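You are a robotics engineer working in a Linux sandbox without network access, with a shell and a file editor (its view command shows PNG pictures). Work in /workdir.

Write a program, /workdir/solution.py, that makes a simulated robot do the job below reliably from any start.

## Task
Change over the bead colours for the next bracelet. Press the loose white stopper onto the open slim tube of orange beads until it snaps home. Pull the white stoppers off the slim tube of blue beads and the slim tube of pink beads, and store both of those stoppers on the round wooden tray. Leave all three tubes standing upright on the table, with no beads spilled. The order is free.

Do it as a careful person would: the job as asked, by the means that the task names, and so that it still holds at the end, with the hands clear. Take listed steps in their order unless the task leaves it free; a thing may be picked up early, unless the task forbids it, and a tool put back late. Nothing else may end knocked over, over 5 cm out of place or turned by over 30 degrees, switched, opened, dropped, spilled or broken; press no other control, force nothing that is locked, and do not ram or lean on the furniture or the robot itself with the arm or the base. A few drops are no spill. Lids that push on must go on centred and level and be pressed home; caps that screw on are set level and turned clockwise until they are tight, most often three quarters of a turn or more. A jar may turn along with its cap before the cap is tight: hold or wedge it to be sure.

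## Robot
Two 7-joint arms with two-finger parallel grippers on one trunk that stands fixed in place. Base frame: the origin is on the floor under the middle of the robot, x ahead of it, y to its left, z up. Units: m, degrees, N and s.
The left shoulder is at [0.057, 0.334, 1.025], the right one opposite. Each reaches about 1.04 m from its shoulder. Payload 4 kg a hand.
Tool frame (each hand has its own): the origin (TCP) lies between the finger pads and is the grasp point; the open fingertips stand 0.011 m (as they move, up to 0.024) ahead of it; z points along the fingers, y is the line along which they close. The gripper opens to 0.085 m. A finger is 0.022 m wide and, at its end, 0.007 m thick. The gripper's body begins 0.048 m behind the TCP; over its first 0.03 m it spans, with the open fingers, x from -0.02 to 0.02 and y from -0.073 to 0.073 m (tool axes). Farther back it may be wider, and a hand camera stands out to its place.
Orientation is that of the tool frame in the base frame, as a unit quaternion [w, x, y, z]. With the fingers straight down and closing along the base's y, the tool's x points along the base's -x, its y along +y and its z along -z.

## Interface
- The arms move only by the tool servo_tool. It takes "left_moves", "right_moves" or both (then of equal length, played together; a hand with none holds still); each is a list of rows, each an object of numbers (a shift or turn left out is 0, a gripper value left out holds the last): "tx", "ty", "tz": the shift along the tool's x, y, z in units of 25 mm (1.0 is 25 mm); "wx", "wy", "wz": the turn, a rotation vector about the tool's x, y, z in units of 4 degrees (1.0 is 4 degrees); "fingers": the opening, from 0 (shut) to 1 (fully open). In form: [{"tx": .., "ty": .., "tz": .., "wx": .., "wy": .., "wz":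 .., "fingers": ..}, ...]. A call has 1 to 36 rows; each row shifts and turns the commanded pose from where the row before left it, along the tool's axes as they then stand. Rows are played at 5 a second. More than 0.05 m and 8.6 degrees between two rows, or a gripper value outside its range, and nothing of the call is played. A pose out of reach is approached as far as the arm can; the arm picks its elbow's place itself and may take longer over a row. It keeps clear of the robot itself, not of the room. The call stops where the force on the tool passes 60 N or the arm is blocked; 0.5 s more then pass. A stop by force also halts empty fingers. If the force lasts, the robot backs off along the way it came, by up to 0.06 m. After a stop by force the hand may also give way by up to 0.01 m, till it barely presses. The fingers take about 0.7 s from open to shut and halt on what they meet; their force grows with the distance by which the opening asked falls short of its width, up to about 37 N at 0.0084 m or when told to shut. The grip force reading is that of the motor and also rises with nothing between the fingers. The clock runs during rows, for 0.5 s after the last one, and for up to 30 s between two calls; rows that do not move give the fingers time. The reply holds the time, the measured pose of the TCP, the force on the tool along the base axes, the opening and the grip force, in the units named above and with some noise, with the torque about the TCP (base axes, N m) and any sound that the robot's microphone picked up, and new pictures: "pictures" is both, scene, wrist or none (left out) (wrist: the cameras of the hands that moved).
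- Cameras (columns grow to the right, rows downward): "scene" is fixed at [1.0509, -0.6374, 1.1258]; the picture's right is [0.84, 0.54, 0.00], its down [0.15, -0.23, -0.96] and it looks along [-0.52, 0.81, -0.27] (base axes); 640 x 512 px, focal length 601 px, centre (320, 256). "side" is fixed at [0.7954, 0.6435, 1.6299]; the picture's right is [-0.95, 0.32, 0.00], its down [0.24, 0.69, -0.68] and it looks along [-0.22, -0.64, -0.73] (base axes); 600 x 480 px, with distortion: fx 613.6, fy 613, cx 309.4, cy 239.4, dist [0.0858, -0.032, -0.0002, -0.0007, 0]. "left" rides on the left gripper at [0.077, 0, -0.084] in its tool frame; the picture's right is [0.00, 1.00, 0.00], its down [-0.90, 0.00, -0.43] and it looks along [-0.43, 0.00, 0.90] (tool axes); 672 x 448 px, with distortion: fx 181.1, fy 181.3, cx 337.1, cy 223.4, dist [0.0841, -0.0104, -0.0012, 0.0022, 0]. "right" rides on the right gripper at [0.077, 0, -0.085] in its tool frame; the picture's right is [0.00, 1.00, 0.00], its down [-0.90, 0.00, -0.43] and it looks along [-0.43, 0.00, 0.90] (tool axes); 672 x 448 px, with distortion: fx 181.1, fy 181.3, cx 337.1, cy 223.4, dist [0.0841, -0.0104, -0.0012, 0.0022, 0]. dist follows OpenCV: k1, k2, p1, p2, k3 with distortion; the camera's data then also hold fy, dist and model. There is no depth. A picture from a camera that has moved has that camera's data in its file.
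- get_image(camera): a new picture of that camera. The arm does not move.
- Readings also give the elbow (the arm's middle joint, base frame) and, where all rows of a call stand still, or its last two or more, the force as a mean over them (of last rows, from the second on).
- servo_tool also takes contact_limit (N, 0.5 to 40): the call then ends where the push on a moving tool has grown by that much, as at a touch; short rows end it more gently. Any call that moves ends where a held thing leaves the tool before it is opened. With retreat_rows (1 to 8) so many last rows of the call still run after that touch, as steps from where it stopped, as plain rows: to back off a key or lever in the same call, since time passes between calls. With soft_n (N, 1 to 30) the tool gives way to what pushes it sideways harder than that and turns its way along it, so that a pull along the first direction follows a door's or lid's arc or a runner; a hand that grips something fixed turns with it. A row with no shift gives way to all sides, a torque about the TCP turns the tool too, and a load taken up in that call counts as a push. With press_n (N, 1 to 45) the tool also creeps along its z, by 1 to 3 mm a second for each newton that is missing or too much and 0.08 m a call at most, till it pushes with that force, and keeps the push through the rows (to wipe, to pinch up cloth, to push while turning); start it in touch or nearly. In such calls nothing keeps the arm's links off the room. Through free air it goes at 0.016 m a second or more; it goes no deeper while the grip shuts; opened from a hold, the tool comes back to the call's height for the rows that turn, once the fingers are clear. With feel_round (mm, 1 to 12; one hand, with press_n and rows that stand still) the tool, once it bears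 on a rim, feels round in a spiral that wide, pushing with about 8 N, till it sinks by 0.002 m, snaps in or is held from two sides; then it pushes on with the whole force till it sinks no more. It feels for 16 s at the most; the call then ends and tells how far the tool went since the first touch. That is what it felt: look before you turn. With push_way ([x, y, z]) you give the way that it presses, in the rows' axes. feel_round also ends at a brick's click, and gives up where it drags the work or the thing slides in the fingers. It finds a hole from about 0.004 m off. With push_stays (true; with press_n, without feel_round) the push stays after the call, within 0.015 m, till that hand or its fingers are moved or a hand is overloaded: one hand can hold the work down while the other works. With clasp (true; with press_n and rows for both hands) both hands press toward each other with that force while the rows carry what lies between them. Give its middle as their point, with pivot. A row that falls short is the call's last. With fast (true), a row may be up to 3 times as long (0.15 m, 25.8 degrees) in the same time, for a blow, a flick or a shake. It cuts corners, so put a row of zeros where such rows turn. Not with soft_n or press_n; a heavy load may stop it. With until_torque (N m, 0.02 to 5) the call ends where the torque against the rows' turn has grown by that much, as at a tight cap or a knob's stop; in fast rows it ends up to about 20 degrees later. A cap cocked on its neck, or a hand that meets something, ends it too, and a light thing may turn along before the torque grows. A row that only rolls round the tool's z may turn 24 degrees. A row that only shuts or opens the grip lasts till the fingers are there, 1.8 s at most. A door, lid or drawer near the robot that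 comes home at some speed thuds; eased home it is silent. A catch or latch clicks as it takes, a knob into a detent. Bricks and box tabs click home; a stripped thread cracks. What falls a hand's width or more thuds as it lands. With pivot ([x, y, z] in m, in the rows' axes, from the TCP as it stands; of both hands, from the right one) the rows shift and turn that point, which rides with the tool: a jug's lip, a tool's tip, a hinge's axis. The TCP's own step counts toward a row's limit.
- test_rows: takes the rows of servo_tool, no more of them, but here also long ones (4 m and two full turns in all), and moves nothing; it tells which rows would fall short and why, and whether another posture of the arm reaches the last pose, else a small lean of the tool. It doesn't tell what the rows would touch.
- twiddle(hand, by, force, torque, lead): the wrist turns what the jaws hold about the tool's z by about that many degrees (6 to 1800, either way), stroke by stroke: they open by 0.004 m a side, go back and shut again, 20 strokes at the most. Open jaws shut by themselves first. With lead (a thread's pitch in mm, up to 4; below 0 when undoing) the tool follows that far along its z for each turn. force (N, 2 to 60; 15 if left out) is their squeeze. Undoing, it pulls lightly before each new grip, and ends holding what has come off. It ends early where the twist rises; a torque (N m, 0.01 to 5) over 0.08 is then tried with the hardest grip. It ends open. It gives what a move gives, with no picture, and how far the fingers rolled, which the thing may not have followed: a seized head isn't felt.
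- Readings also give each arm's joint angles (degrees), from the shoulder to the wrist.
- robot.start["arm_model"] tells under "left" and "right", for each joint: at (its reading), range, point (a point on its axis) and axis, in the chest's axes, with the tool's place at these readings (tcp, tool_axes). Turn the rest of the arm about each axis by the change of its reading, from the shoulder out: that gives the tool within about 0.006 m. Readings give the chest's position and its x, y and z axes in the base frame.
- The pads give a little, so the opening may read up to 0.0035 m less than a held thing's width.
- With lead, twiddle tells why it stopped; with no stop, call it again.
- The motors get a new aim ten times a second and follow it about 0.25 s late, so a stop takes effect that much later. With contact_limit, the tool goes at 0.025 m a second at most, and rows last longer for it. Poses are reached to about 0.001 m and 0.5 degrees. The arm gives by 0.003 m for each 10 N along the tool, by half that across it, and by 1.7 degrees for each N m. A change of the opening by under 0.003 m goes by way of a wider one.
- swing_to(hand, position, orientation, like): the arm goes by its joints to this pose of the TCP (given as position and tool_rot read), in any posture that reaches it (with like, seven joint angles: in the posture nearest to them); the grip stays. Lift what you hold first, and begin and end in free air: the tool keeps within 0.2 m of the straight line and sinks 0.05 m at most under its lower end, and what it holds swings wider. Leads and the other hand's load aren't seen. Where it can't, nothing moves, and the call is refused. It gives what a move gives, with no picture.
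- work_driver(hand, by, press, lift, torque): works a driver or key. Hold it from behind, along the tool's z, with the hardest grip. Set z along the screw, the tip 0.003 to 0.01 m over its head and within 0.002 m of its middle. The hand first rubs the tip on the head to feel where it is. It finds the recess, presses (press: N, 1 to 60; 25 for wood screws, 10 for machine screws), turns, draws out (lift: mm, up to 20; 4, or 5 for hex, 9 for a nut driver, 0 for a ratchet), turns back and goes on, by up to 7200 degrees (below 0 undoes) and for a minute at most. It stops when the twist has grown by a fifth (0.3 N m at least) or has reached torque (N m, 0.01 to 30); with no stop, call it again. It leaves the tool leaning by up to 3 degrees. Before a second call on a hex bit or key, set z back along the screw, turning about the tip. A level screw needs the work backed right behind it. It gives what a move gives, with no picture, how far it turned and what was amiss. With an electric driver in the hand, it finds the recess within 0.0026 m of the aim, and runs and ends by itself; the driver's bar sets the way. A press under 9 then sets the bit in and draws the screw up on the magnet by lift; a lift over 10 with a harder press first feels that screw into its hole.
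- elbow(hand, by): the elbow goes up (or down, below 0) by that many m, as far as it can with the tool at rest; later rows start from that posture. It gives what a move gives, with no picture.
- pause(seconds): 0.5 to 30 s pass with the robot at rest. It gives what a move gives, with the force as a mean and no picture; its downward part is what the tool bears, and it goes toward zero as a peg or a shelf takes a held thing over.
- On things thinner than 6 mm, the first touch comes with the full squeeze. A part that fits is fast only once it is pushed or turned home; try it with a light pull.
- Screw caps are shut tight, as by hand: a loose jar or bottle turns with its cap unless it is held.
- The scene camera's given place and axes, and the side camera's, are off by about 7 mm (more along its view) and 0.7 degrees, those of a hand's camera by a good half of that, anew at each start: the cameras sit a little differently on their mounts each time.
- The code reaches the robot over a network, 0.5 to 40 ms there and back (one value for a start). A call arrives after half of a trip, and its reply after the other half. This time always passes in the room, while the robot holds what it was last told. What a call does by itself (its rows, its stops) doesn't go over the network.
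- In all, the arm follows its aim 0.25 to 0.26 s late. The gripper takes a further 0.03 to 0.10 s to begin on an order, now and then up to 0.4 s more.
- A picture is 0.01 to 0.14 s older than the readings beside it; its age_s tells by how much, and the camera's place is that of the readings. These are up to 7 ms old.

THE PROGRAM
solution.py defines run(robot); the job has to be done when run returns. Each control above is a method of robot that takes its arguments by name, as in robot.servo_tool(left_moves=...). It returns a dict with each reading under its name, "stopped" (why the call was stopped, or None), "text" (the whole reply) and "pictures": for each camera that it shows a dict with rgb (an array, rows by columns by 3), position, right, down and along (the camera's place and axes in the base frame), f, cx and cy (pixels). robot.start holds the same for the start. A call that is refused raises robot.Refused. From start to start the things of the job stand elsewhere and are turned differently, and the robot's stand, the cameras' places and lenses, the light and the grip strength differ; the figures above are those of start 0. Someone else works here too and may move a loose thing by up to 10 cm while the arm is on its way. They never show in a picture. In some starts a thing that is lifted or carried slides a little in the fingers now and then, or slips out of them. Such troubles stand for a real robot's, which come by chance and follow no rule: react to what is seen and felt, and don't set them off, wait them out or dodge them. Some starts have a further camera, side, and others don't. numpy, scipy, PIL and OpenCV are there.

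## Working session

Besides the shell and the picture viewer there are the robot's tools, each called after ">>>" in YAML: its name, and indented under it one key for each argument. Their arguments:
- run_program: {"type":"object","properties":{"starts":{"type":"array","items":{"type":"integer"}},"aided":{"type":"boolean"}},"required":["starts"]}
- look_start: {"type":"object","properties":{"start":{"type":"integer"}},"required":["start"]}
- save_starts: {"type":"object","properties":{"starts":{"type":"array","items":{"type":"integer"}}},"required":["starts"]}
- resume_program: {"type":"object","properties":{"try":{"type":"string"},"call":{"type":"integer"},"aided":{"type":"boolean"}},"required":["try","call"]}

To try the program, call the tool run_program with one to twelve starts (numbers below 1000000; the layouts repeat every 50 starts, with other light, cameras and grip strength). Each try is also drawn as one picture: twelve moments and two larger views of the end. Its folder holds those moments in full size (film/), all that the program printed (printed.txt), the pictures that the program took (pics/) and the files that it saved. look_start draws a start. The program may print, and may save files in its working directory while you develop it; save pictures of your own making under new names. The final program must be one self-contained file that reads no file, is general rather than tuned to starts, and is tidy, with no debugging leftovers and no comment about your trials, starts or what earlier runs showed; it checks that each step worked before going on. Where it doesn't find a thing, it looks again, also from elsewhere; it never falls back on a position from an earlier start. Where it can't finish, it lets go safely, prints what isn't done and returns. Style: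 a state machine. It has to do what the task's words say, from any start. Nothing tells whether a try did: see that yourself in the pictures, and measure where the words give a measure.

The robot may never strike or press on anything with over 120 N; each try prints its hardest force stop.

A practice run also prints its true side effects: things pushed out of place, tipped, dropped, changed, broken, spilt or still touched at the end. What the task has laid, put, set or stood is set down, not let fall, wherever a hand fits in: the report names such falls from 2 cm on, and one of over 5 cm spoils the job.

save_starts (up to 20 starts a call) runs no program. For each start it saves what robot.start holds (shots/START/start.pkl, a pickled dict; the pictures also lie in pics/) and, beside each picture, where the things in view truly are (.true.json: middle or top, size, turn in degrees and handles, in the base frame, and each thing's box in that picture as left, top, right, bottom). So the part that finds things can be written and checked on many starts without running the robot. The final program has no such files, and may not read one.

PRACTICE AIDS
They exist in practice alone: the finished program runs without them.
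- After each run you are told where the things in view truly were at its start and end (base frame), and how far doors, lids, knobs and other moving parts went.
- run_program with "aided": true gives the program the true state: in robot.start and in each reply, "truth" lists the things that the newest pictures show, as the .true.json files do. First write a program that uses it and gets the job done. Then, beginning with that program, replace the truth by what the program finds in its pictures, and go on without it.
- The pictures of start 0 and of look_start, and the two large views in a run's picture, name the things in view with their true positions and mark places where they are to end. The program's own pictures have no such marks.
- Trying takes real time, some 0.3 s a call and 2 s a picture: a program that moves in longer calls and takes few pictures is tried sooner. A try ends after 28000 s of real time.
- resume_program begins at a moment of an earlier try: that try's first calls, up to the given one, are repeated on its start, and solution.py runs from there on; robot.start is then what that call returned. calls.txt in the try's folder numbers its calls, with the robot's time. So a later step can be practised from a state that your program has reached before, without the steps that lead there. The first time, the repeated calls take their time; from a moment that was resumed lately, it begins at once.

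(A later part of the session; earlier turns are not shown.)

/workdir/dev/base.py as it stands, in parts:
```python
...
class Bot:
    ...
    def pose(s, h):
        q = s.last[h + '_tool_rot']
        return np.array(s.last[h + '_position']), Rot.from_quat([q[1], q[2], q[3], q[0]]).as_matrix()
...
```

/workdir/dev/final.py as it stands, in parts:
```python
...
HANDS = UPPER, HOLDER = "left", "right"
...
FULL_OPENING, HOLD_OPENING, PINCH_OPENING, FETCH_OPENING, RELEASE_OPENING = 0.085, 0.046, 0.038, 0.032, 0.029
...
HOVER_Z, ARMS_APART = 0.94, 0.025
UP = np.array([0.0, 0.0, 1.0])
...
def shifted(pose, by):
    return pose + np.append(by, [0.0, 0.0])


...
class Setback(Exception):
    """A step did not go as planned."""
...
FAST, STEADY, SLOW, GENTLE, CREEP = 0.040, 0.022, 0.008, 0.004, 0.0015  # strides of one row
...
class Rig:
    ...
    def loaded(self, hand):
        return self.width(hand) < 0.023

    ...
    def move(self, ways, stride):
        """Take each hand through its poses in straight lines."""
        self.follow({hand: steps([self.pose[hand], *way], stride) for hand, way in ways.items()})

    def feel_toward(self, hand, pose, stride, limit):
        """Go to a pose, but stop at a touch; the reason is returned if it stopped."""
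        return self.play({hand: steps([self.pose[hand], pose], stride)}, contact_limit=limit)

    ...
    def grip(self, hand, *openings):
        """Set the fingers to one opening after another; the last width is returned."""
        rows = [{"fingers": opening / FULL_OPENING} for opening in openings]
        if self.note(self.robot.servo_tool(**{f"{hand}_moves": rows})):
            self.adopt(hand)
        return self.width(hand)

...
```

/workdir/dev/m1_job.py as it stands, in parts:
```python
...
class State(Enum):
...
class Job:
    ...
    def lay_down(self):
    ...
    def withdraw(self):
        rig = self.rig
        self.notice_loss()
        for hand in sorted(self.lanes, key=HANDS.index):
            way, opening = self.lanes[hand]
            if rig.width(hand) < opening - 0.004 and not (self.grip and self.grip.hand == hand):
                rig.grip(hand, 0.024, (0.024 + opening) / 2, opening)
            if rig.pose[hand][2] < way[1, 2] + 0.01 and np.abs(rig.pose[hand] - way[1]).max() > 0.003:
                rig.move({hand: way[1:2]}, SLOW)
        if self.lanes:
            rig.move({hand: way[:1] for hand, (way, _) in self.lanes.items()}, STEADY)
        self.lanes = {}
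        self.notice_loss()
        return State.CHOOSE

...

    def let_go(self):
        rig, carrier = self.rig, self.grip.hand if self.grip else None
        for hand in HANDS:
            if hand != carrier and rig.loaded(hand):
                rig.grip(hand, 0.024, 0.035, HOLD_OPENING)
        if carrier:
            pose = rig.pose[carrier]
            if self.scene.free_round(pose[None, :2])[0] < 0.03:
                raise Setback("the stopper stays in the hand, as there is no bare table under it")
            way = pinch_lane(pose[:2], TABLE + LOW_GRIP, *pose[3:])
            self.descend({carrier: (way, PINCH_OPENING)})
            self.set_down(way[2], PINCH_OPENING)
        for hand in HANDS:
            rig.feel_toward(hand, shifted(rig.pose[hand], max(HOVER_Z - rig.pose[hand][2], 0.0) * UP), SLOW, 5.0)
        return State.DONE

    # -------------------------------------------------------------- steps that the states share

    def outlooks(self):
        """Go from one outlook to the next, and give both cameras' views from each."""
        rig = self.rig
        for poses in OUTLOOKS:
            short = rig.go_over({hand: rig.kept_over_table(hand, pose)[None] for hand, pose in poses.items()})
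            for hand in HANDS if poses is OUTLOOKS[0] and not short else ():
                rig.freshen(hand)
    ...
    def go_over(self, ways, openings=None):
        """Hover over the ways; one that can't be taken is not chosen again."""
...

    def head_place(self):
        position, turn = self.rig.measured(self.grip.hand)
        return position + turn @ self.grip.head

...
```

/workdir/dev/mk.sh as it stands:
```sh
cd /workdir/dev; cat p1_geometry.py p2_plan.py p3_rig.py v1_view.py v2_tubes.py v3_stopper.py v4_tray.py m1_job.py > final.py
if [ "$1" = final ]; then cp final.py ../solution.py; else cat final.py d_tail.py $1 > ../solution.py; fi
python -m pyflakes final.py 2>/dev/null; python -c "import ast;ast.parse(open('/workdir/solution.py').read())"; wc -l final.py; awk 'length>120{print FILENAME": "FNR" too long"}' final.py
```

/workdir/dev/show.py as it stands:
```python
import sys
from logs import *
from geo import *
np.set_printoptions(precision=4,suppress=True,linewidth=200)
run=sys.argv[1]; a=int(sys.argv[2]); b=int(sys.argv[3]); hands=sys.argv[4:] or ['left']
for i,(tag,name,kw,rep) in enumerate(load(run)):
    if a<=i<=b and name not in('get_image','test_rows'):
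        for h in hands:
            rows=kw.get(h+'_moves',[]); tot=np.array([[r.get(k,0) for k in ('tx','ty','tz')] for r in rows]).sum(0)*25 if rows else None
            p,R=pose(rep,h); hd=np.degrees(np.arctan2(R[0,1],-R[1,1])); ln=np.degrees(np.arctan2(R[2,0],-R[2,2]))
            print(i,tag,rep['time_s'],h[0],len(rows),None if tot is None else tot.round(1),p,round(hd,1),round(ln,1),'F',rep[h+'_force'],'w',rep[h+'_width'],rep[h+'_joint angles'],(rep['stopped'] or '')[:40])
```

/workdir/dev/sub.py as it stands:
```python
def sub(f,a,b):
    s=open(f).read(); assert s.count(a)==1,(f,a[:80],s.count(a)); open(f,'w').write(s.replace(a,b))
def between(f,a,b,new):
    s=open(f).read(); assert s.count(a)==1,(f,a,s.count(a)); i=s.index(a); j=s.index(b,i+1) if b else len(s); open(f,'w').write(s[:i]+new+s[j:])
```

View /workdir/dev/m1.png

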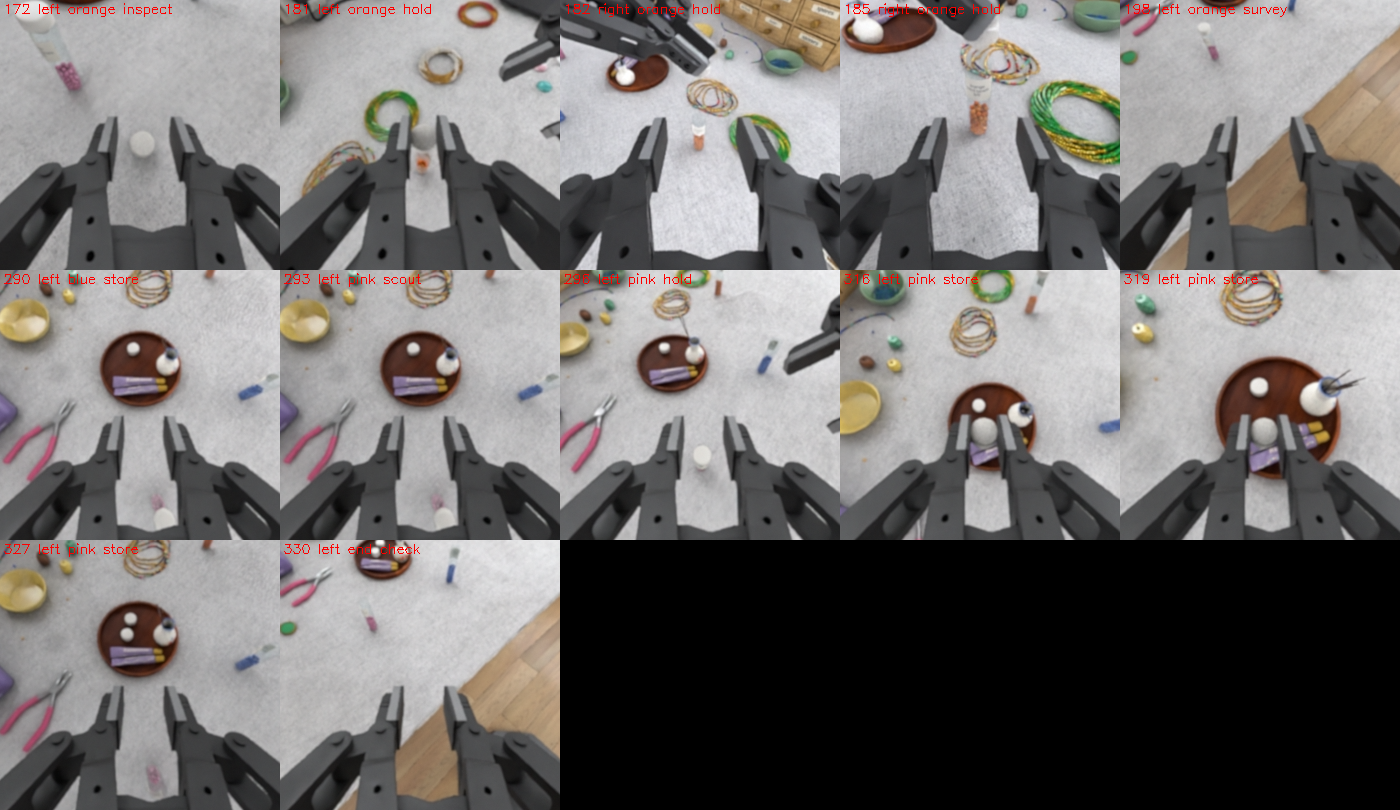

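```bash
cd /workdir/dev; export OMP_NUM_THREADS=1; python show.py 025_start112 238 247 left | cut -c1-130; cat h_drop.py; cat > h_quit.py <<'E'

def HOOK(job, robot):
    """development only: break off at some state, or let a pulled stopper fall on the tray"""
    seed = int(abs(robot.start['left_position'][0]) * 1e4 + robot.start['pictures']['left']['rgb'].sum()) % 100000
    rng = np.random.default_rng(seed); rig = job.rig
    kind = rng.choice(['press', 'pull', 'hold', 'store', 'tray', 'tray']); print('hook', kind)
    if kind != 'tray':
        setattr(job, kind, lambda: State.LET_GO)
    else:
        store = job.store; left = [1]
        def store2():
            if left:
                left.pop(); way = job.berth.lane; robot.tag = 'hook'; rig.go_over({UPPER: way})
                rig.move({UPPER: [shifted(way[2], 0.07 * UP)]}, STEADY); rig.grip(UPPER, .03, .03); rig.grip(UPPER, 0.0); rig.move({UPPER: way[:1]}, STEADY); robot.tag = ''
                raise Setback('test drop')
            return store()
        job.store = store2
E
bash mk.sh h_quit.py
```

```text
239 pink store 291.2 l 6 [ 66.7 -41.9  62.7] [0.7849 0.0878 0.94  ] -57.8 45.0 F [0.8, 0.2, -0.1] w 0.0194 [-10.4, 56.1, -36.6, 63
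242 pink store 293.2 l 6 [-62.9   0.   62.9] [0.787  0.0874 0.8489] -57.7 45.0 F [0.7, -0.3, 0.3] w 0.0192 [-11.2, 64.0, -37.8, 66
244 pink store 295.0 l 8 [-7.8  0.  57.8] [0.7962 0.072  0.8253] -57.6 45.0 F [0.3, 0.7, -0.5] w 0.0001 [-8.9, 67.0, -37.0, 63.5, 
245 pink recover 296.9 l 3 [0 0 0] [0.7955 0.0705 0.8239] -57.7 44.8 F [0.2, -0.4, 0.9] w 0.0379 [-8.8, 67.1, -37.0, 63.4, -7.3, 2
246 pink recover 298.3 l 4 [  5.    0.7 -31.5] [0.7849 0.0865 0.8501] -58.2 44.8 F [0.2, 0.3, 0.4] w 0.0379 [-11.3, 63.8, -38.0, 6
247 pink recover 299.8 l 5 [ 62.9  -0.  -62.9] [0.7843 0.0853 0.9394] -58.2 44.8 F [0.9, 0.6, -0.1] w 0.0379 [-10.2, 56.3, -36.9, 

def HOOK(job, robot):
    """development only: let the stopper fall on purpose, tilted"""
    rng = np.random.default_rng(int(abs(robot.start['left_position'][0]) * 1e4 + robot.start['pictures']['left']['rgb'].sum()) % 100000)
    left = {'orange': 1, 'blue': int(rng.random() < .6), 'pink': int(rng.random() < .3)}
    def wrap(name):
        f = getattr(job, name)
        def g():
            if job.grip and job.grip.hand == UPPER and left[job.colour]:
                left[job.colour] -= 1; rig = job.rig; robot.tag = 'hook'
                xy = np.array([job.scene.edge + rng.uniform(.1, .2), rng.uniform(-.15, .25)])
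                lean = rng.choice([5., -15., -25.])
                rig.go_over({UPPER: np.array([[*xy, .92, -40., lean]])})
                rig.grip(UPPER, .04, .04); rig.grip(UPPER, 0.0); robot.say('HOOK drop', xy, lean); robot.tag = ''
                raise Setback('test drop')
            return f()
        setattr(job, name, g)
    wrap('hold'); wrap('store')
1675 final.py
```

>>> run_program:
  starts: [151,153,156,159,161,164,167,170]

```text
start 151: the program ran to its end; ended at 45 s after 31 calls; force stops 0; side effects: bead tube/cap is still touched; picture: runs/026_start151/film.png
truly, at the start (base frame, m): seed bead tube middle [0.57, -0.052, 0.8], turned 150.0 degrees; seed bead tube middle [0.574, 0.027, 0.8], turned -119.0 degrees; round wooden tray middle [0.834, 0.031, 0.766], turned -150.0 degrees; seed bead tube middle [0.771, 0.241, 0.8], turned 51.0 degrees; bead tube stopper middle [0.574, 0.027, 0.842], turned -119.0 degrees; bead tube stopper middle [0.62, -0.12, 0.767], turned -90.0 degrees
truly, at the end (base frame, m): seed bead tube middle [0.57, -0.052, 0.8], turned 150.0 degrees; seed bead tube middle [0.574, 0.027, 0.8], turned -119.0 degrees; round wooden tray middle [0.834, 0.031, 0.766], turned -150.0 degrees; seed bead tube middle [0.771, 0.241, 0.8], turned 51.0 degrees; bead tube stopper middle [0.571, -0.053, 0.863], turned -130.0 degrees; bead tube stopper middle [0.574, 0.027, 0.842], turned -119.0 degrees; glue tube cap middle [0.778, 0.041, 0.77], turned -48.0 degrees; small flowered vase middle [0.799, 0.003, 0.789], turned -150.0 degrees; long beading needle middle [0.801, 0.014, 0.826], turned -153.0 degrees; long beading needle middle [0.802, 0.014, 0.826], turned -153.0 degrees; long beading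 needle middle [0.802, 0.013, 0.827], turned -152.0 degrees; glue tube cap middle [0.795, 0.035, 0.77], turned -48.0 degrees; long beading needle middle [0.805, 0.012, 0.827], turned -153.0 degrees; small glue tube middle [0.807, 0.066, 0.771], turned -48.0 degrees; small glue tube middle [0.823, 0.06, 0.769], turned -48.0 degrees; bead tube stopper middle [0.771, 0.241, 0.842], turned 51.0 degrees
truly, parts that move: tool drawer slides from 0 (shut) to 320 (open) mm: 0 at the start, 0 to 0 on the way, 0 at the end
hook press
LET_GO: the stopper stays in the hand, as there is no bare table under it
Not done: the orange tube's stopper is pressed home; the blue tube's stopper is on the tray; the pink tube's stopper is on the tray
45.1 wake survey find inspect pick hold

start 153: the program ran to its end; ended at 214 s after 161 calls; force stops 0; side effects: none; picture: runs/026_start153/film.png
truly, at the start (base frame, m): seed bead tube middle [0.902, -0.14, 0.8], turned -60.0 degrees; seed bead tube middle [0.617, -0.03, 0.8], turned -165.0 degrees; round wooden tray middle [0.884, 0.031, 0.766], turned -150.0 degrees; seed bead tube middle [0.679, 0.342, 0.8], turned 43.0 degrees; bead tube stopper middle [0.679, 0.342, 0.842], turned 43.0 degrees; bead tube stopper middle [0.617, -0.03, 0.842], turned -165.0 degrees; bead tube stopper middle [0.67, -0.12, 0.767], turned -90.0 degrees
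truly, at the end (base frame, m): seed bead tube middle [0.892, -0.161, 0.8], turned -59.0 degrees; seed bead tube middle [0.617, -0.03, 0.8], turned -165.0 degrees; round wooden tray middle [0.884, 0.031, 0.766], turned -150.0 degrees; seed bead tube middle [0.679, 0.342, 0.8], turned 41.0 degrees; polished cabochon stone middle [0.825, -0.47, 0.765], turned -90.0 degrees; round medallion blank middle [0.82, -0.555, 0.762], turned -90.0 degrees
truly, parts that move: tool drawer slides from 0 (shut) to 320 (open) mm: 0 at the start, 0 to 0 on the way, 0 at the end; round nose pliers handle turns from 0 (shut) to 13 (open) degrees: -0 at the start, -0 to -0 on the way, -0 at the end; spinner switch turns from -20 (shut) to 20 (open) degrees: -20 at the start, -20 to -20 on the way, -20 at the end
hook tray
STORE: test drop
The job is done.
213.9 wake survey find shift survey inspect pick hold press scout hold pull recover survey find scout hold pull store check

start 156: the program ran to its end; ended at 78 s after 56 calls; force stops 0; side effects: bead tube/cap is still touched; picture: runs/026_start156/film.png
truly, at the start (base frame, m): seed bead tube middle [0.581, -0.053, 0.8], turned -57.0 degrees; seed bead tube middle [0.626, 0.231, 0.8], turned 77.0 degrees; round wooden tray middle [0.834, 0.081, 0.766], turned -150.0 degrees; seed bead tube middle [0.555, 0.19, 0.8], turned -64.0 degrees; bead tube stopper middle [0.555, 0.19, 0.842], turned -64.0 degrees; bead tube stopper middle [0.626, 0.231, 0.842], turned 77.0 degrees; bead tube stopper middle [0.62, -0.07, 0.767], turned -90.0 degrees
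truly, at the end (base frame, m): seed bead tube middle [0.58, -0.053, 0.8], turned -56.0 degrees; seed bead tube middle [0.626, 0.231, 0.8], turned 77.0 degrees; round wooden tray middle [0.834, 0.081, 0.766], turned -150.0 degrees; seed bead tube middle [0.555, 0.19, 0.8], turned -64.0 degrees; bead tube stopper middle [0.581, -0.051, 0.859], turned -140.0 degrees; bead tube stopper middle [0.555, 0.19, 0.842], turned -64.0 degrees; small flowered vase middle [0.799, 0.053, 0.789], turned -150.0 degrees; long beading needle middle [0.801, 0.064, 0.826], turned -153.0 degrees; glue tube cap middle [0.778, 0.091, 0.77], turned -48.0 degrees; long beading needle middle [0.802, 0.064, 0.826], turned -153.0 degrees; long beading needle middle [0.802, 0.063, 0.827], turned -152.0 degrees; long beading needle middle [0.805, 0.062, 0.827], turned -153.0 degrees; glue tube cap middle [0.795, 0.085, 0.77], turned -48.0 degrees; bead tube stopper middle [0.626, 0.231, 0.842], turned 77.0 degrees; small glue tube middle [0.807, 0.116, 0.771], turned -48.0 degrees; small glue tube middle [0.823, 0.11, 0.769], turned -48.0 degrees
truly, parts that move: tool drawer slides from 0 (shut) to 320 (open) mm: 0 at the start, 0 to 0 on the way, 0 at the end
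hook press
LET_GO: the stopper stays in the hand, as there is no bare table under it
Not done: the orange tube's stopper is pressed home; the blue tube's stopper is on the tray; the pink tube's stopper is on the tray
77.8 wake survey find inspect pick lay_down find inspect pick hold

start 159: the program ran to its end; ended at 89 s after 59 calls; force stops 0; side effects: bead tube/cap is still touched; picture: runs/026_start159/film.png
truly, at the start (base frame, m): seed bead tube middle [0.552, -0.014, 0.8], turned -96.0 degrees; seed bead tube middle [0.523, 0.15, 0.8], turned -149.0 degrees; round wooden tray middle [0.834, 0.031, 0.766], turned -150.0 degrees; seed bead tube middle [0.495, 0.293, 0.8], turned 83.0 degrees; bead tube stopper middle [0.495, 0.293, 0.842], turned 83.0 degrees; bead tube stopper middle [0.523, 0.15, 0.842], turned -149.0 degrees; bead tube stopper middle [0.62, -0.12, 0.767], turned -90.0 degrees
truly, at the end (base frame, m): seed bead tube middle [0.551, -0.013, 0.8], turned -96.0 degrees; seed bead tube middle [0.524, 0.151, 0.8], turned -150.0 degrees; round wooden tray middle [0.834, 0.031, 0.766], turned -150.0 degrees; seed bead tube middle [0.495, 0.293, 0.8], turned 83.0 degrees; bead tube stopper middle [0.523, 0.15, 0.924], turned -149.0 degrees; bead tube stopper middle [0.551, -0.013, 0.842], turned -140.0 degrees; bead tube stopper middle [0.495, 0.293, 0.842], turned 83.0 degrees; glue tube cap middle [0.778, 0.041, 0.77], turned -48.0 degrees; long beading needle middle [0.801, 0.014, 0.826], turned -153.0 degrees; long beading needle middle [0.802, 0.014, 0.826], turned -153.0 degrees; long beading needle middle [0.802, 0.013, 0.827], turned -152.0 degrees; long beading needle middle [0.805, 0.012, 0.827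], turned -153.0 degrees; small glue tube middle [0.807, 0.066, 0.771], turned -48.0 degrees; glue tube cap middle [0.795, 0.035, 0.77], turned -48.0 degrees; small flowered vase middle [0.799, 0.003, 0.789], turned -150.0 degrees; small glue tube middle [0.823, 0.06, 0.769], turned -48.0 degrees
truly, parts that move: tool drawer slides from 0 (shut) to 320 (open) mm: 0 at the start, 0 to 0 on the way, 0 at the end; round nose pliers handle turns from 0 (shut) to 13 (open) degrees: -0 at the start, -0 to -0 on the way, -0 at the end
hook store
LET_GO: the stopper stays in the hand, as there is no bare table under it
Not done: the blue tube's stopper is on the tray; the pink tube's stopper is on the tray
88.6 wake survey find inspect pick hold press scout hold pull

start 161: the program ran to its end; ended at 80 s after 55 calls; force stops 0; side effects: none; picture: runs/026_start161/film.png
truly, at the start (base frame, m): seed bead tube middle [0.621, -0.156, 0.8], turned -6.0 degrees; seed bead tube middle [0.736, -0.116, 0.8], turned 55.0 degrees; round wooden tray middle [0.834, 0.031, 0.766], turned -150.0 degrees; seed bead tube middle [0.603, 0.023, 0.8], turned -81.0 degrees; bead tube stopper middle [0.603, 0.023, 0.842], turned -81.0 degrees; bead tube stopper middle [0.62, -0.12, 0.767], turned -90.0 degrees; bead tube stopper middle [0.736, -0.116, 0.842], turned 55.0 degrees; long beading needle middle [0.801, 0.014, 0.826], turned -153.0 degrees; long beading needle middle [0.802, 0.014, 0.826], turned -153.0 degrees; long beading needle middle [0.802, 0.013, 0.827], turned -152.0 degrees; long beading needle middle [0.805, 0.012, 0.827], turned -153.0 degrees
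truly, at the end (base frame, m): seed bead tube middle [0.62, -0.156, 0.8], turned -5.0 degrees; seed bead tube middle [0.735, -0.116, 0.8], turned 56.0 degrees; round wooden tray middle [0.834, 0.031, 0.766], turned -150.0 degrees; seed bead tube middle [0.603, 0.023, 0.8], turned -81.0 degrees; bead tube stopper middle [0.735, -0.116, 0.842], turned 56.0 degrees; bead tube stopper middle [0.62, -0.156, 0.842], turned -50.0 degrees; long beading needle middle [0.802, 0.013, 0.827], turned -152.0 degrees; long beading needle middle [0.805, 0.012, 0.827], turned -153.0 degrees; long beading needle middle [0.802, 0.014, 0.826], turned -153.0 degrees; long beading needle middle [0.801, 0.014, 0.826], turned -153.0 degrees; small flowered vase middle [0.799, 0.003, 0.789], turned -150.0 degrees; bead tube stopper middle [0.603, 0.023, 0.842], turned -81.0 degrees; glue tube cap middle [0.795, 0.035, 0.77], turned -48.0 degrees; glue tube cap middle [0.778, 0.041, 0.77], turned -48.0 degrees; small glue tube middle [0.807, 0.066, 0.771], turned -48.0 degrees; gold and rainbow bead strand middle [0.937, -0.124, 0.762]
truly, parts that move: tool drawer slides from 0 (shut) to 320 (open) mm: 0 at the start, 0 to 0 on the way, 0 at the end; round nose pliers handle turns from 0 (shut) to 13 (open) degrees: -0 at the start, -0 to -0 on the way, -0 at the end
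hook pull
Not done: the blue tube's stopper is on the tray; the pink tube's stopper is on the tray
80.0 wake survey find inspect pick hold press scout hold let_go

start 164: the program ran to its end; ended at 72 s after 55 calls; force stops 0; side effects: bead tube/cap is still touched; picture: runs/026_start164/film.png
truly, at the start (base frame, m): seed bead tube middle [0.566, -0.123, 0.8], turned -149.0 degrees; seed bead tube middle [0.689, -0.237, 0.8], turned -23.0 degrees; round wooden tray middle [0.884, 0.031, 0.766], turned -150.0 degrees; seed bead tube middle [0.753, 0.104, 0.8], turned -119.0 degrees; bead tube stopper middle [0.689, -0.237, 0.842], turned -23.0 degrees; bead tube stopper middle [0.753, 0.104, 0.842], turned -119.0 degrees; bead tube stopper middle [0.67, -0.12, 0.767], turned -90.0 degrees
truly, at the end (base frame, m): seed bead tube middle [0.565, -0.123, 0.8], turned -149.0 degrees; seed bead tube middle [0.689, -0.237, 0.8], turned -23.0 degrees; round wooden tray middle [0.884, 0.031, 0.766], turned -150.0 degrees; seed bead tube middle [0.753, 0.104, 0.8], turned -119.0 degrees; bead tube stopper middle [0.566, -0.122, 0.862], turned -80.0 degrees; bead tube stopper middle [0.689, -0.237, 0.842], turned -23.0 degrees; bead tube stopper middle [0.753, 0.104, 0.842], turned -119.0 degrees; small flowered vase middle [0.849, 0.003, 0.789], turned -150.0 degrees; long beading needle middle [0.851, 0.014, 0.826], turned -153.0 degrees; glue tube cap middle [0.828, 0.041, 0.77], turned -48.0 degrees; long beading needle middle [0.852, 0.014, 0.826], turned -153.0 degrees; long beading needle middle [0.852, 0.013, 0.827], turned -152.0 degrees; long beading needle middle [0.855, 0.012, 0.827], turned -153.0 degrees; glue tube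 cap middle [0.845, 0.035, 0.77], turned -48.0 degrees; small glue tube middle [0.857, 0.066, 0.771], turned -48.0 degrees; small glue tube middle [0.873, 0.06, 0.769], turned -48.0 degrees
truly, parts that move: tool drawer slides from 0 (shut) to 320 (open) mm: 0 at the start, 0 to 0 on the way, 0 at the end
hook press
WITHDRAW: stopped in row 4 (left hand): the held thing left the tool; the commanded pose is now the measured one
LET_GO: the stopper stays in the hand, as there is no bare table under it
Not done: the orange tube's stopper is pressed home; the blue tube's stopper is on the tray; the pink tube's stopper is on the tray
71.8 wake survey find inspect pick recover survey find inspect pick hold

start 167: the program ran to its end; ended at 191 s after 146 calls; force stops 0; side effects: none; picture: runs/026_start167/film.png
truly, at the start (base frame, m): seed bead tube middle [0.823, -0.146, 0.8], turned 67.0 degrees; seed bead tube middle [0.685, -0.106, 0.8], turned 133.0 degrees; round wooden tray middle [0.784, 0.081, 0.766], turned -150.0 degrees; seed bead tube middle [0.473, 0.201, 0.8], turned -93.0 degrees; bead tube stopper middle [0.473, 0.201, 0.842], turned -93.0 degrees; bead tube stopper middle [0.685, -0.106, 0.842], turned 133.0 degrees; bead tube stopper middle [0.57, -0.07, 0.767], turned -90.0 degrees; long beading needle middle [0.751, 0.064, 0.826], turned -153.0 degrees; long beading needle middle [0.752, 0.064, 0.826], turned -153.0 degrees; long beading needle middle [0.752, 0.063, 0.827], turned -152.0 degrees; long beading needle middle [0.755, 0.062, 0.827], turned -153.0 degrees; glue tube cap middle [0.728, 0.091, 0.77], turned -48.0 degrees; resin pendant middle [0.753, 0.356, 0.763], turned -60.0 degrees; small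 glue tube middle [0.757, 0.116, 0.771], turned -48.0 degrees; glue tube cap middle [0.745, 0.085, 0.77], turned -48.0 degrees; small flowered vase middle [0.749, 0.053, 0.789], turned -150.0 degrees
truly, at the end (base frame, m): seed bead tube middle [0.825, -0.147, 0.8], turned 66.0 degrees; seed bead tube middle [0.685, -0.105, 0.8], turned 134.0 degrees; round wooden tray middle [0.784, 0.081, 0.766], turned -150.0 degrees; seed bead tube middle [0.473, 0.202, 0.8], turned -92.0 degrees; polished cabochon stone middle [0.725, -0.42, 0.765], turned -90.0 degrees; round medallion blank middle [0.72, -0.505, 0.762], turned -90.0 degrees; resin pendant middle [0.753, 0.449, 0.763], turned -110.0 degrees; polished cabochon stone middle [0.75, -0.46, 0.765], turned -90.0 degrees; resin pendant middle [0.753, 0.356, 0.763], turned -60.0 degrees; resin pendant middle [0.765, 0.402, 0.763], turned -85.0 degrees; brass ring middle [0.74, 0.595, 0.762], turned -90.0 degrees; round medallion blank middle [0.765, -0.54, 0.762], turned -90.0 degrees; silver bangle middle [0.775, 0.535, 0.763], turned -90.0 degrees; measuring jug middle [0.775, 0.705, 0.832], turned 95.0 degrees; kitchen scale tare button middle [0.729, -0.725, 0.779], slid to -0.0 (shut 0.0, open 0.002)
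truly, parts that move: round nose pliers handle turns from 0 (shut) to 13 (open) degrees: -0 at the start, -0 to -0 on the way, -0 at the end; kitchen scale tare button slides from 0 (shut) to 2 (open) mm: -0 at the start, -0 to -0 on the way, -0 at the end
hook tray
STORE: test drop
The job is done.
191.4 wake survey find inspect pick hold press scout hold pull recover survey find scout hold pull store check

start 170: the program ran to its end; ended at 56 s after 37 calls; force stops 0; side effects: none; picture: runs/026_start170/film.png
truly, at the start (base frame, m): seed bead tube middle [0.587, -0.347, 0.8], turned -91.0 degrees; seed bead tube middle [0.545, 0.04, 0.8], turned 120.0 degrees; round wooden tray middle [0.834, 0.031, 0.766], turned -150.0 degrees; seed bead tube middle [0.67, 0.077, 0.8], turned 98.0 degrees; bead tube stopper middle [0.545, 0.04, 0.842], turned 120.0 degrees; bead tube stopper middle [0.67, 0.077, 0.842], turned 98.0 degrees; bead tube stopper middle [0.62, -0.12, 0.767], turned -90.0 degrees; long beading needle middle [0.801, 0.014, 0.826], turned -153.0 degrees; long beading needle middle [0.802, 0.014, 0.826], turned -153.0 degrees; long beading needle middle [0.802, 0.013, 0.827], turned -152.0 degrees
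truly, at the end (base frame, m): seed bead tube middle [0.587, -0.347, 0.8], turned -91.0 degrees; seed bead tube middle [0.545, 0.04, 0.8], turned 120.0 degrees; round wooden tray middle [0.834, 0.031, 0.766], turned -150.0 degrees; seed bead tube middle [0.67, 0.077, 0.8], turned 98.0 degrees; bead tube stopper middle [0.612, -0.115, 0.767], turned -89.0 degrees; bead tube stopper middle [0.545, 0.04, 0.842], turned 120.0 degrees; bead tube stopper middle [0.67, 0.077, 0.842], turned 98.0 degrees; long beading needle middle [0.801, 0.014, 0.826], turned -153.0 degrees; long beading needle middle [0.802, 0.013, 0.827], turned -152.0 degrees; long beading needle middle [0.802, 0.014, 0.826], turned -153.0 degrees; long beading needle middle [0.805, 0.012, 0.827], turned -153.0 degrees; small flowered vase middle [0.799, 0.003, 0.789], turned -150.0 degrees; glue tube cap middle [0.778, 0.041, 0.77], turned -48.0 degrees; glue tube cap middle [0.795, 0.035, 0.77], turned -48.0 degrees; small glue tube middle [0.807, 0.066, 0.771], turned -48.0 degrees; small glue tube middle [0.823, 0.06, 0.769], turned -48.0 degrees
truly, parts that move: tool drawer slides from 0 (shut) to 320 (open) mm: 0 at the start, 0 to 0 on the way, 0 at the end; round nose pliers handle turns from 0 (shut) to 13 (open) degrees: -0 at the start, -0 to -0 on the way, -0 at the end
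hook hold
Not done: the orange tube's stopper is pressed home; the blue tube's stopper is on the tray; the pink tube's stopper is on the tray
55.6 wake survey find inspect pick let_go
```

```bash
cd /workdir/dev; export OMP_NUM_THREADS=1; python - <<'E'
from sub import *
between('m1_job.py','    def let_go(self):','    # -------------------------------------------------------------- steps that','''    def let_go(self):
        rig = self.rig
        for hand in HANDS:
            if rig.loaded(hand) and not self.carries(hand):
                rig.grip(hand, 0.024, 0.035, HOLD_OPENING)
            rig.feel_toward(hand, shifted(rig.pose[hand], max(HOVER_Z - rig.pose[hand][2], 0.0) * UP), SLOW, 5.0)
        self.lanes, self.scene.failed = {}, {hand: [] for hand in HANDS}
        if self.grip:
            self.lay_down()
            self.withdraw()
        return State.DONE

''')
sub('m1_job.py','and not (self.grip and self.grip.hand == hand):','and not self.carries(hand):')
sub('m1_job.py','''    def head_place(self):''','''    def carries(self, hand):
        return self.grip is not None and self.grip.hand == hand

    def head_place(self):''')
sub('h_quit.py',"['press', 'pull', 'hold', 'store', 'tray', 'tray']","['press', 'store']")
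E
bash mk.sh h_quit.py
```

```text
1674 final.py
```

>>> run_program:
  starts: [151,159]

```text
start 151: the program ran to its end; ended at 207 s after 142 calls; force stops 0; side effects: none; picture: runs/027_start151/film.png
truly, at the start (base frame, m): seed bead tube middle [0.57, -0.052, 0.8], turned 150.0 degrees; seed bead tube middle [0.574, 0.027, 0.8], turned -119.0 degrees; round wooden tray middle [0.834, 0.031, 0.766], turned -150.0 degrees; seed bead tube middle [0.771, 0.241, 0.8], turned 51.0 degrees; bead tube stopper middle [0.574, 0.027, 0.842], turned -119.0 degrees; bead tube stopper middle [0.62, -0.12, 0.767], turned -90.0 degrees
truly, at the end (base frame, m): seed bead tube middle [0.568, -0.052, 0.8], turned 150.0 degrees; seed bead tube middle [0.575, 0.027, 0.8], turned -119.0 degrees; round wooden tray middle [0.834, 0.031, 0.766], turned -150.0 degrees; seed bead tube middle [0.771, 0.241, 0.8], turned 51.0 degrees; bead tube stopper middle [0.58, 0.129, 0.767], turned -69.0 degrees; bead tube stopper middle [0.568, -0.052, 0.842], turned 87.0 degrees; bead tube stopper middle [0.771, 0.241, 0.842], turned 51.0 degrees; long beading needle middle [0.801, 0.014, 0.826], turned -153.0 degrees; glue tube cap middle [0.778, 0.041, 0.77], turned -48.0 degrees; long beading needle middle [0.802, 0.014, 0.826], turned -153.0 degrees; long beading needle middle [0.802, 0.013, 0.827], turned -152.0 degrees; long beading needle middle [0.805, 0.012, 0.827], turned -153.0 degrees; small glue tube middle [0.807, 0.066, 0.771], turned -48.0 degrees; glue tube cap middle [0.795, 0.035, 0.77], turned -48.0 degrees; small flowered vase middle [0.799, 0.003, 0.789], turned -150.0 degrees; small glue tube middle [0.823, 0.06, 0.769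], turned -48.0 degrees
truly, parts that move: tool drawer slides from 0 (shut) to 320 (open) mm: 0 at the start, 0 to 0 on the way, 0 at the end; round nose pliers handle turns from 0 (shut) to 13 (open) degrees: -0 at the start, -0 to -0 on the way, -0 at the end
hook store
HOLD: stopped in row 5 (left hand): the held thing left the tool; the commanded pose is now the measured one
Not done: the blue tube's stopper is on the tray; the pink tube's stopper is on the tray
207.2 wake survey find inspect pick recover survey find inspect pick lay_down find inspect turn find inspect pick hold press scout hold pull let_go

start 159: the program ran to its end; ended at 71 s after 48 calls; force stops 0; side effects: none; picture: runs/027_start159/film.png
truly, at the start (base frame, m): seed bead tube middle [0.552, -0.014, 0.8], turned -96.0 degrees; seed bead tube middle [0.523, 0.15, 0.8], turned -149.0 degrees; round wooden tray middle [0.834, 0.031, 0.766], turned -150.0 degrees; seed bead tube middle [0.495, 0.293, 0.8], turned 83.0 degrees; bead tube stopper middle [0.495, 0.293, 0.842], turned 83.0 degrees; bead tube stopper middle [0.523, 0.15, 0.842], turned -149.0 degrees; bead tube stopper middle [0.62, -0.12, 0.767], turned -90.0 degrees
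truly, at the end (base frame, m): seed bead tube middle [0.551, -0.014, 0.8], turned -96.0 degrees; seed bead tube middle [0.523, 0.15, 0.8], turned -149.0 degrees; round wooden tray middle [0.834, 0.031, 0.766], turned -150.0 degrees; seed bead tube middle [0.495, 0.293, 0.8], turned 83.0 degrees; bead tube stopper middle [0.523, 0.15, 0.842], turned -149.0 degrees; bead tube stopper middle [0.62, 0.072, 0.767], turned 172.0 degrees; long beading needle middle [0.801, 0.014, 0.826], turned -153.0 degrees; long beading needle middle [0.802, 0.014, 0.826], turned -153.0 degrees; long beading needle middle [0.802, 0.013, 0.827], turned -152.0 degrees; long beading needle middle [0.805, 0.012, 0.827], turned -153.0 degrees; glue tube cap middle [0.778, 0.041, 0.77], turned -48.0 degrees; glue tube cap middle [0.795, 0.035, 0.77], turned -48.0 degrees; small flowered vase middle [0.799, 0.003, 0.789], turned -150.0 degrees; small glue tube middle [0.807, 0.066, 0.771], turned -48.0 degrees; bead tube stopper middle [0.495, 0.293, 0.842], turned 83.0 degrees; small glue tube middle [0.823, 0.06, 0.769], turned -48.0 degrees
truly, parts that move: tool drawer slides from 0 (shut) to 320 (open) mm: 0 at the start, 0 to 0 on the way, 0 at the end
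hook press
Not done: the orange tube's stopper is pressed home; the blue tube's stopper is on the tray; the pink tube's stopper is on the tray
70.9 wake survey find inspect pick hold let_go
```

```bash
cd /workdir/dev; bash mk.sh; python - <<'E'
import glob,collections
c=collections.defaultdict(list)
for d in glob.glob('/workdir/runs/*'):
    n=d.split('/')[-1]; r=int(n[:3]); s=int(n.split('start')[1])
    if r>=16 and r not in (18,20,21,22): c[s%50].append(r)
for k in range(40): print(k,sorted(c[k]),end='; ')
E
```

```text
1674 final.py
0 [17, 24]; 1 [23, 26, 27]; 2 [17, 24]; 3 [19, 26]; 4 [17, 24, 25]; 5 [24, 25]; 6 [19, 26]; 7 [17, 19, 23]; 8 [17, 24, 25]; 9 [19, 26, 27]; 10 [17, 24, 25]; 11 [26]; 12 [17, 19, 25]; 13 [17, 24]; 14 [26]; 15 []; 16 [17, 23, 25]; 17 [23, 26]; 18 [24]; 19 []; 20 [26]; 21 []; 22 [16]; 23 [19, 23]; 24 []; 25 [16, 19, 23]; 26 [19]; 27 []; 28 [16, 19, 23]; 29 []; 30 []; 31 [19]; 32 [16, 23]; 33 [16]; 34 [16, 19, 23]; 35 [16]; 36 [16, 19, 23]; 37 [16]; 38 [16, 23]; 39 [23]; 
```

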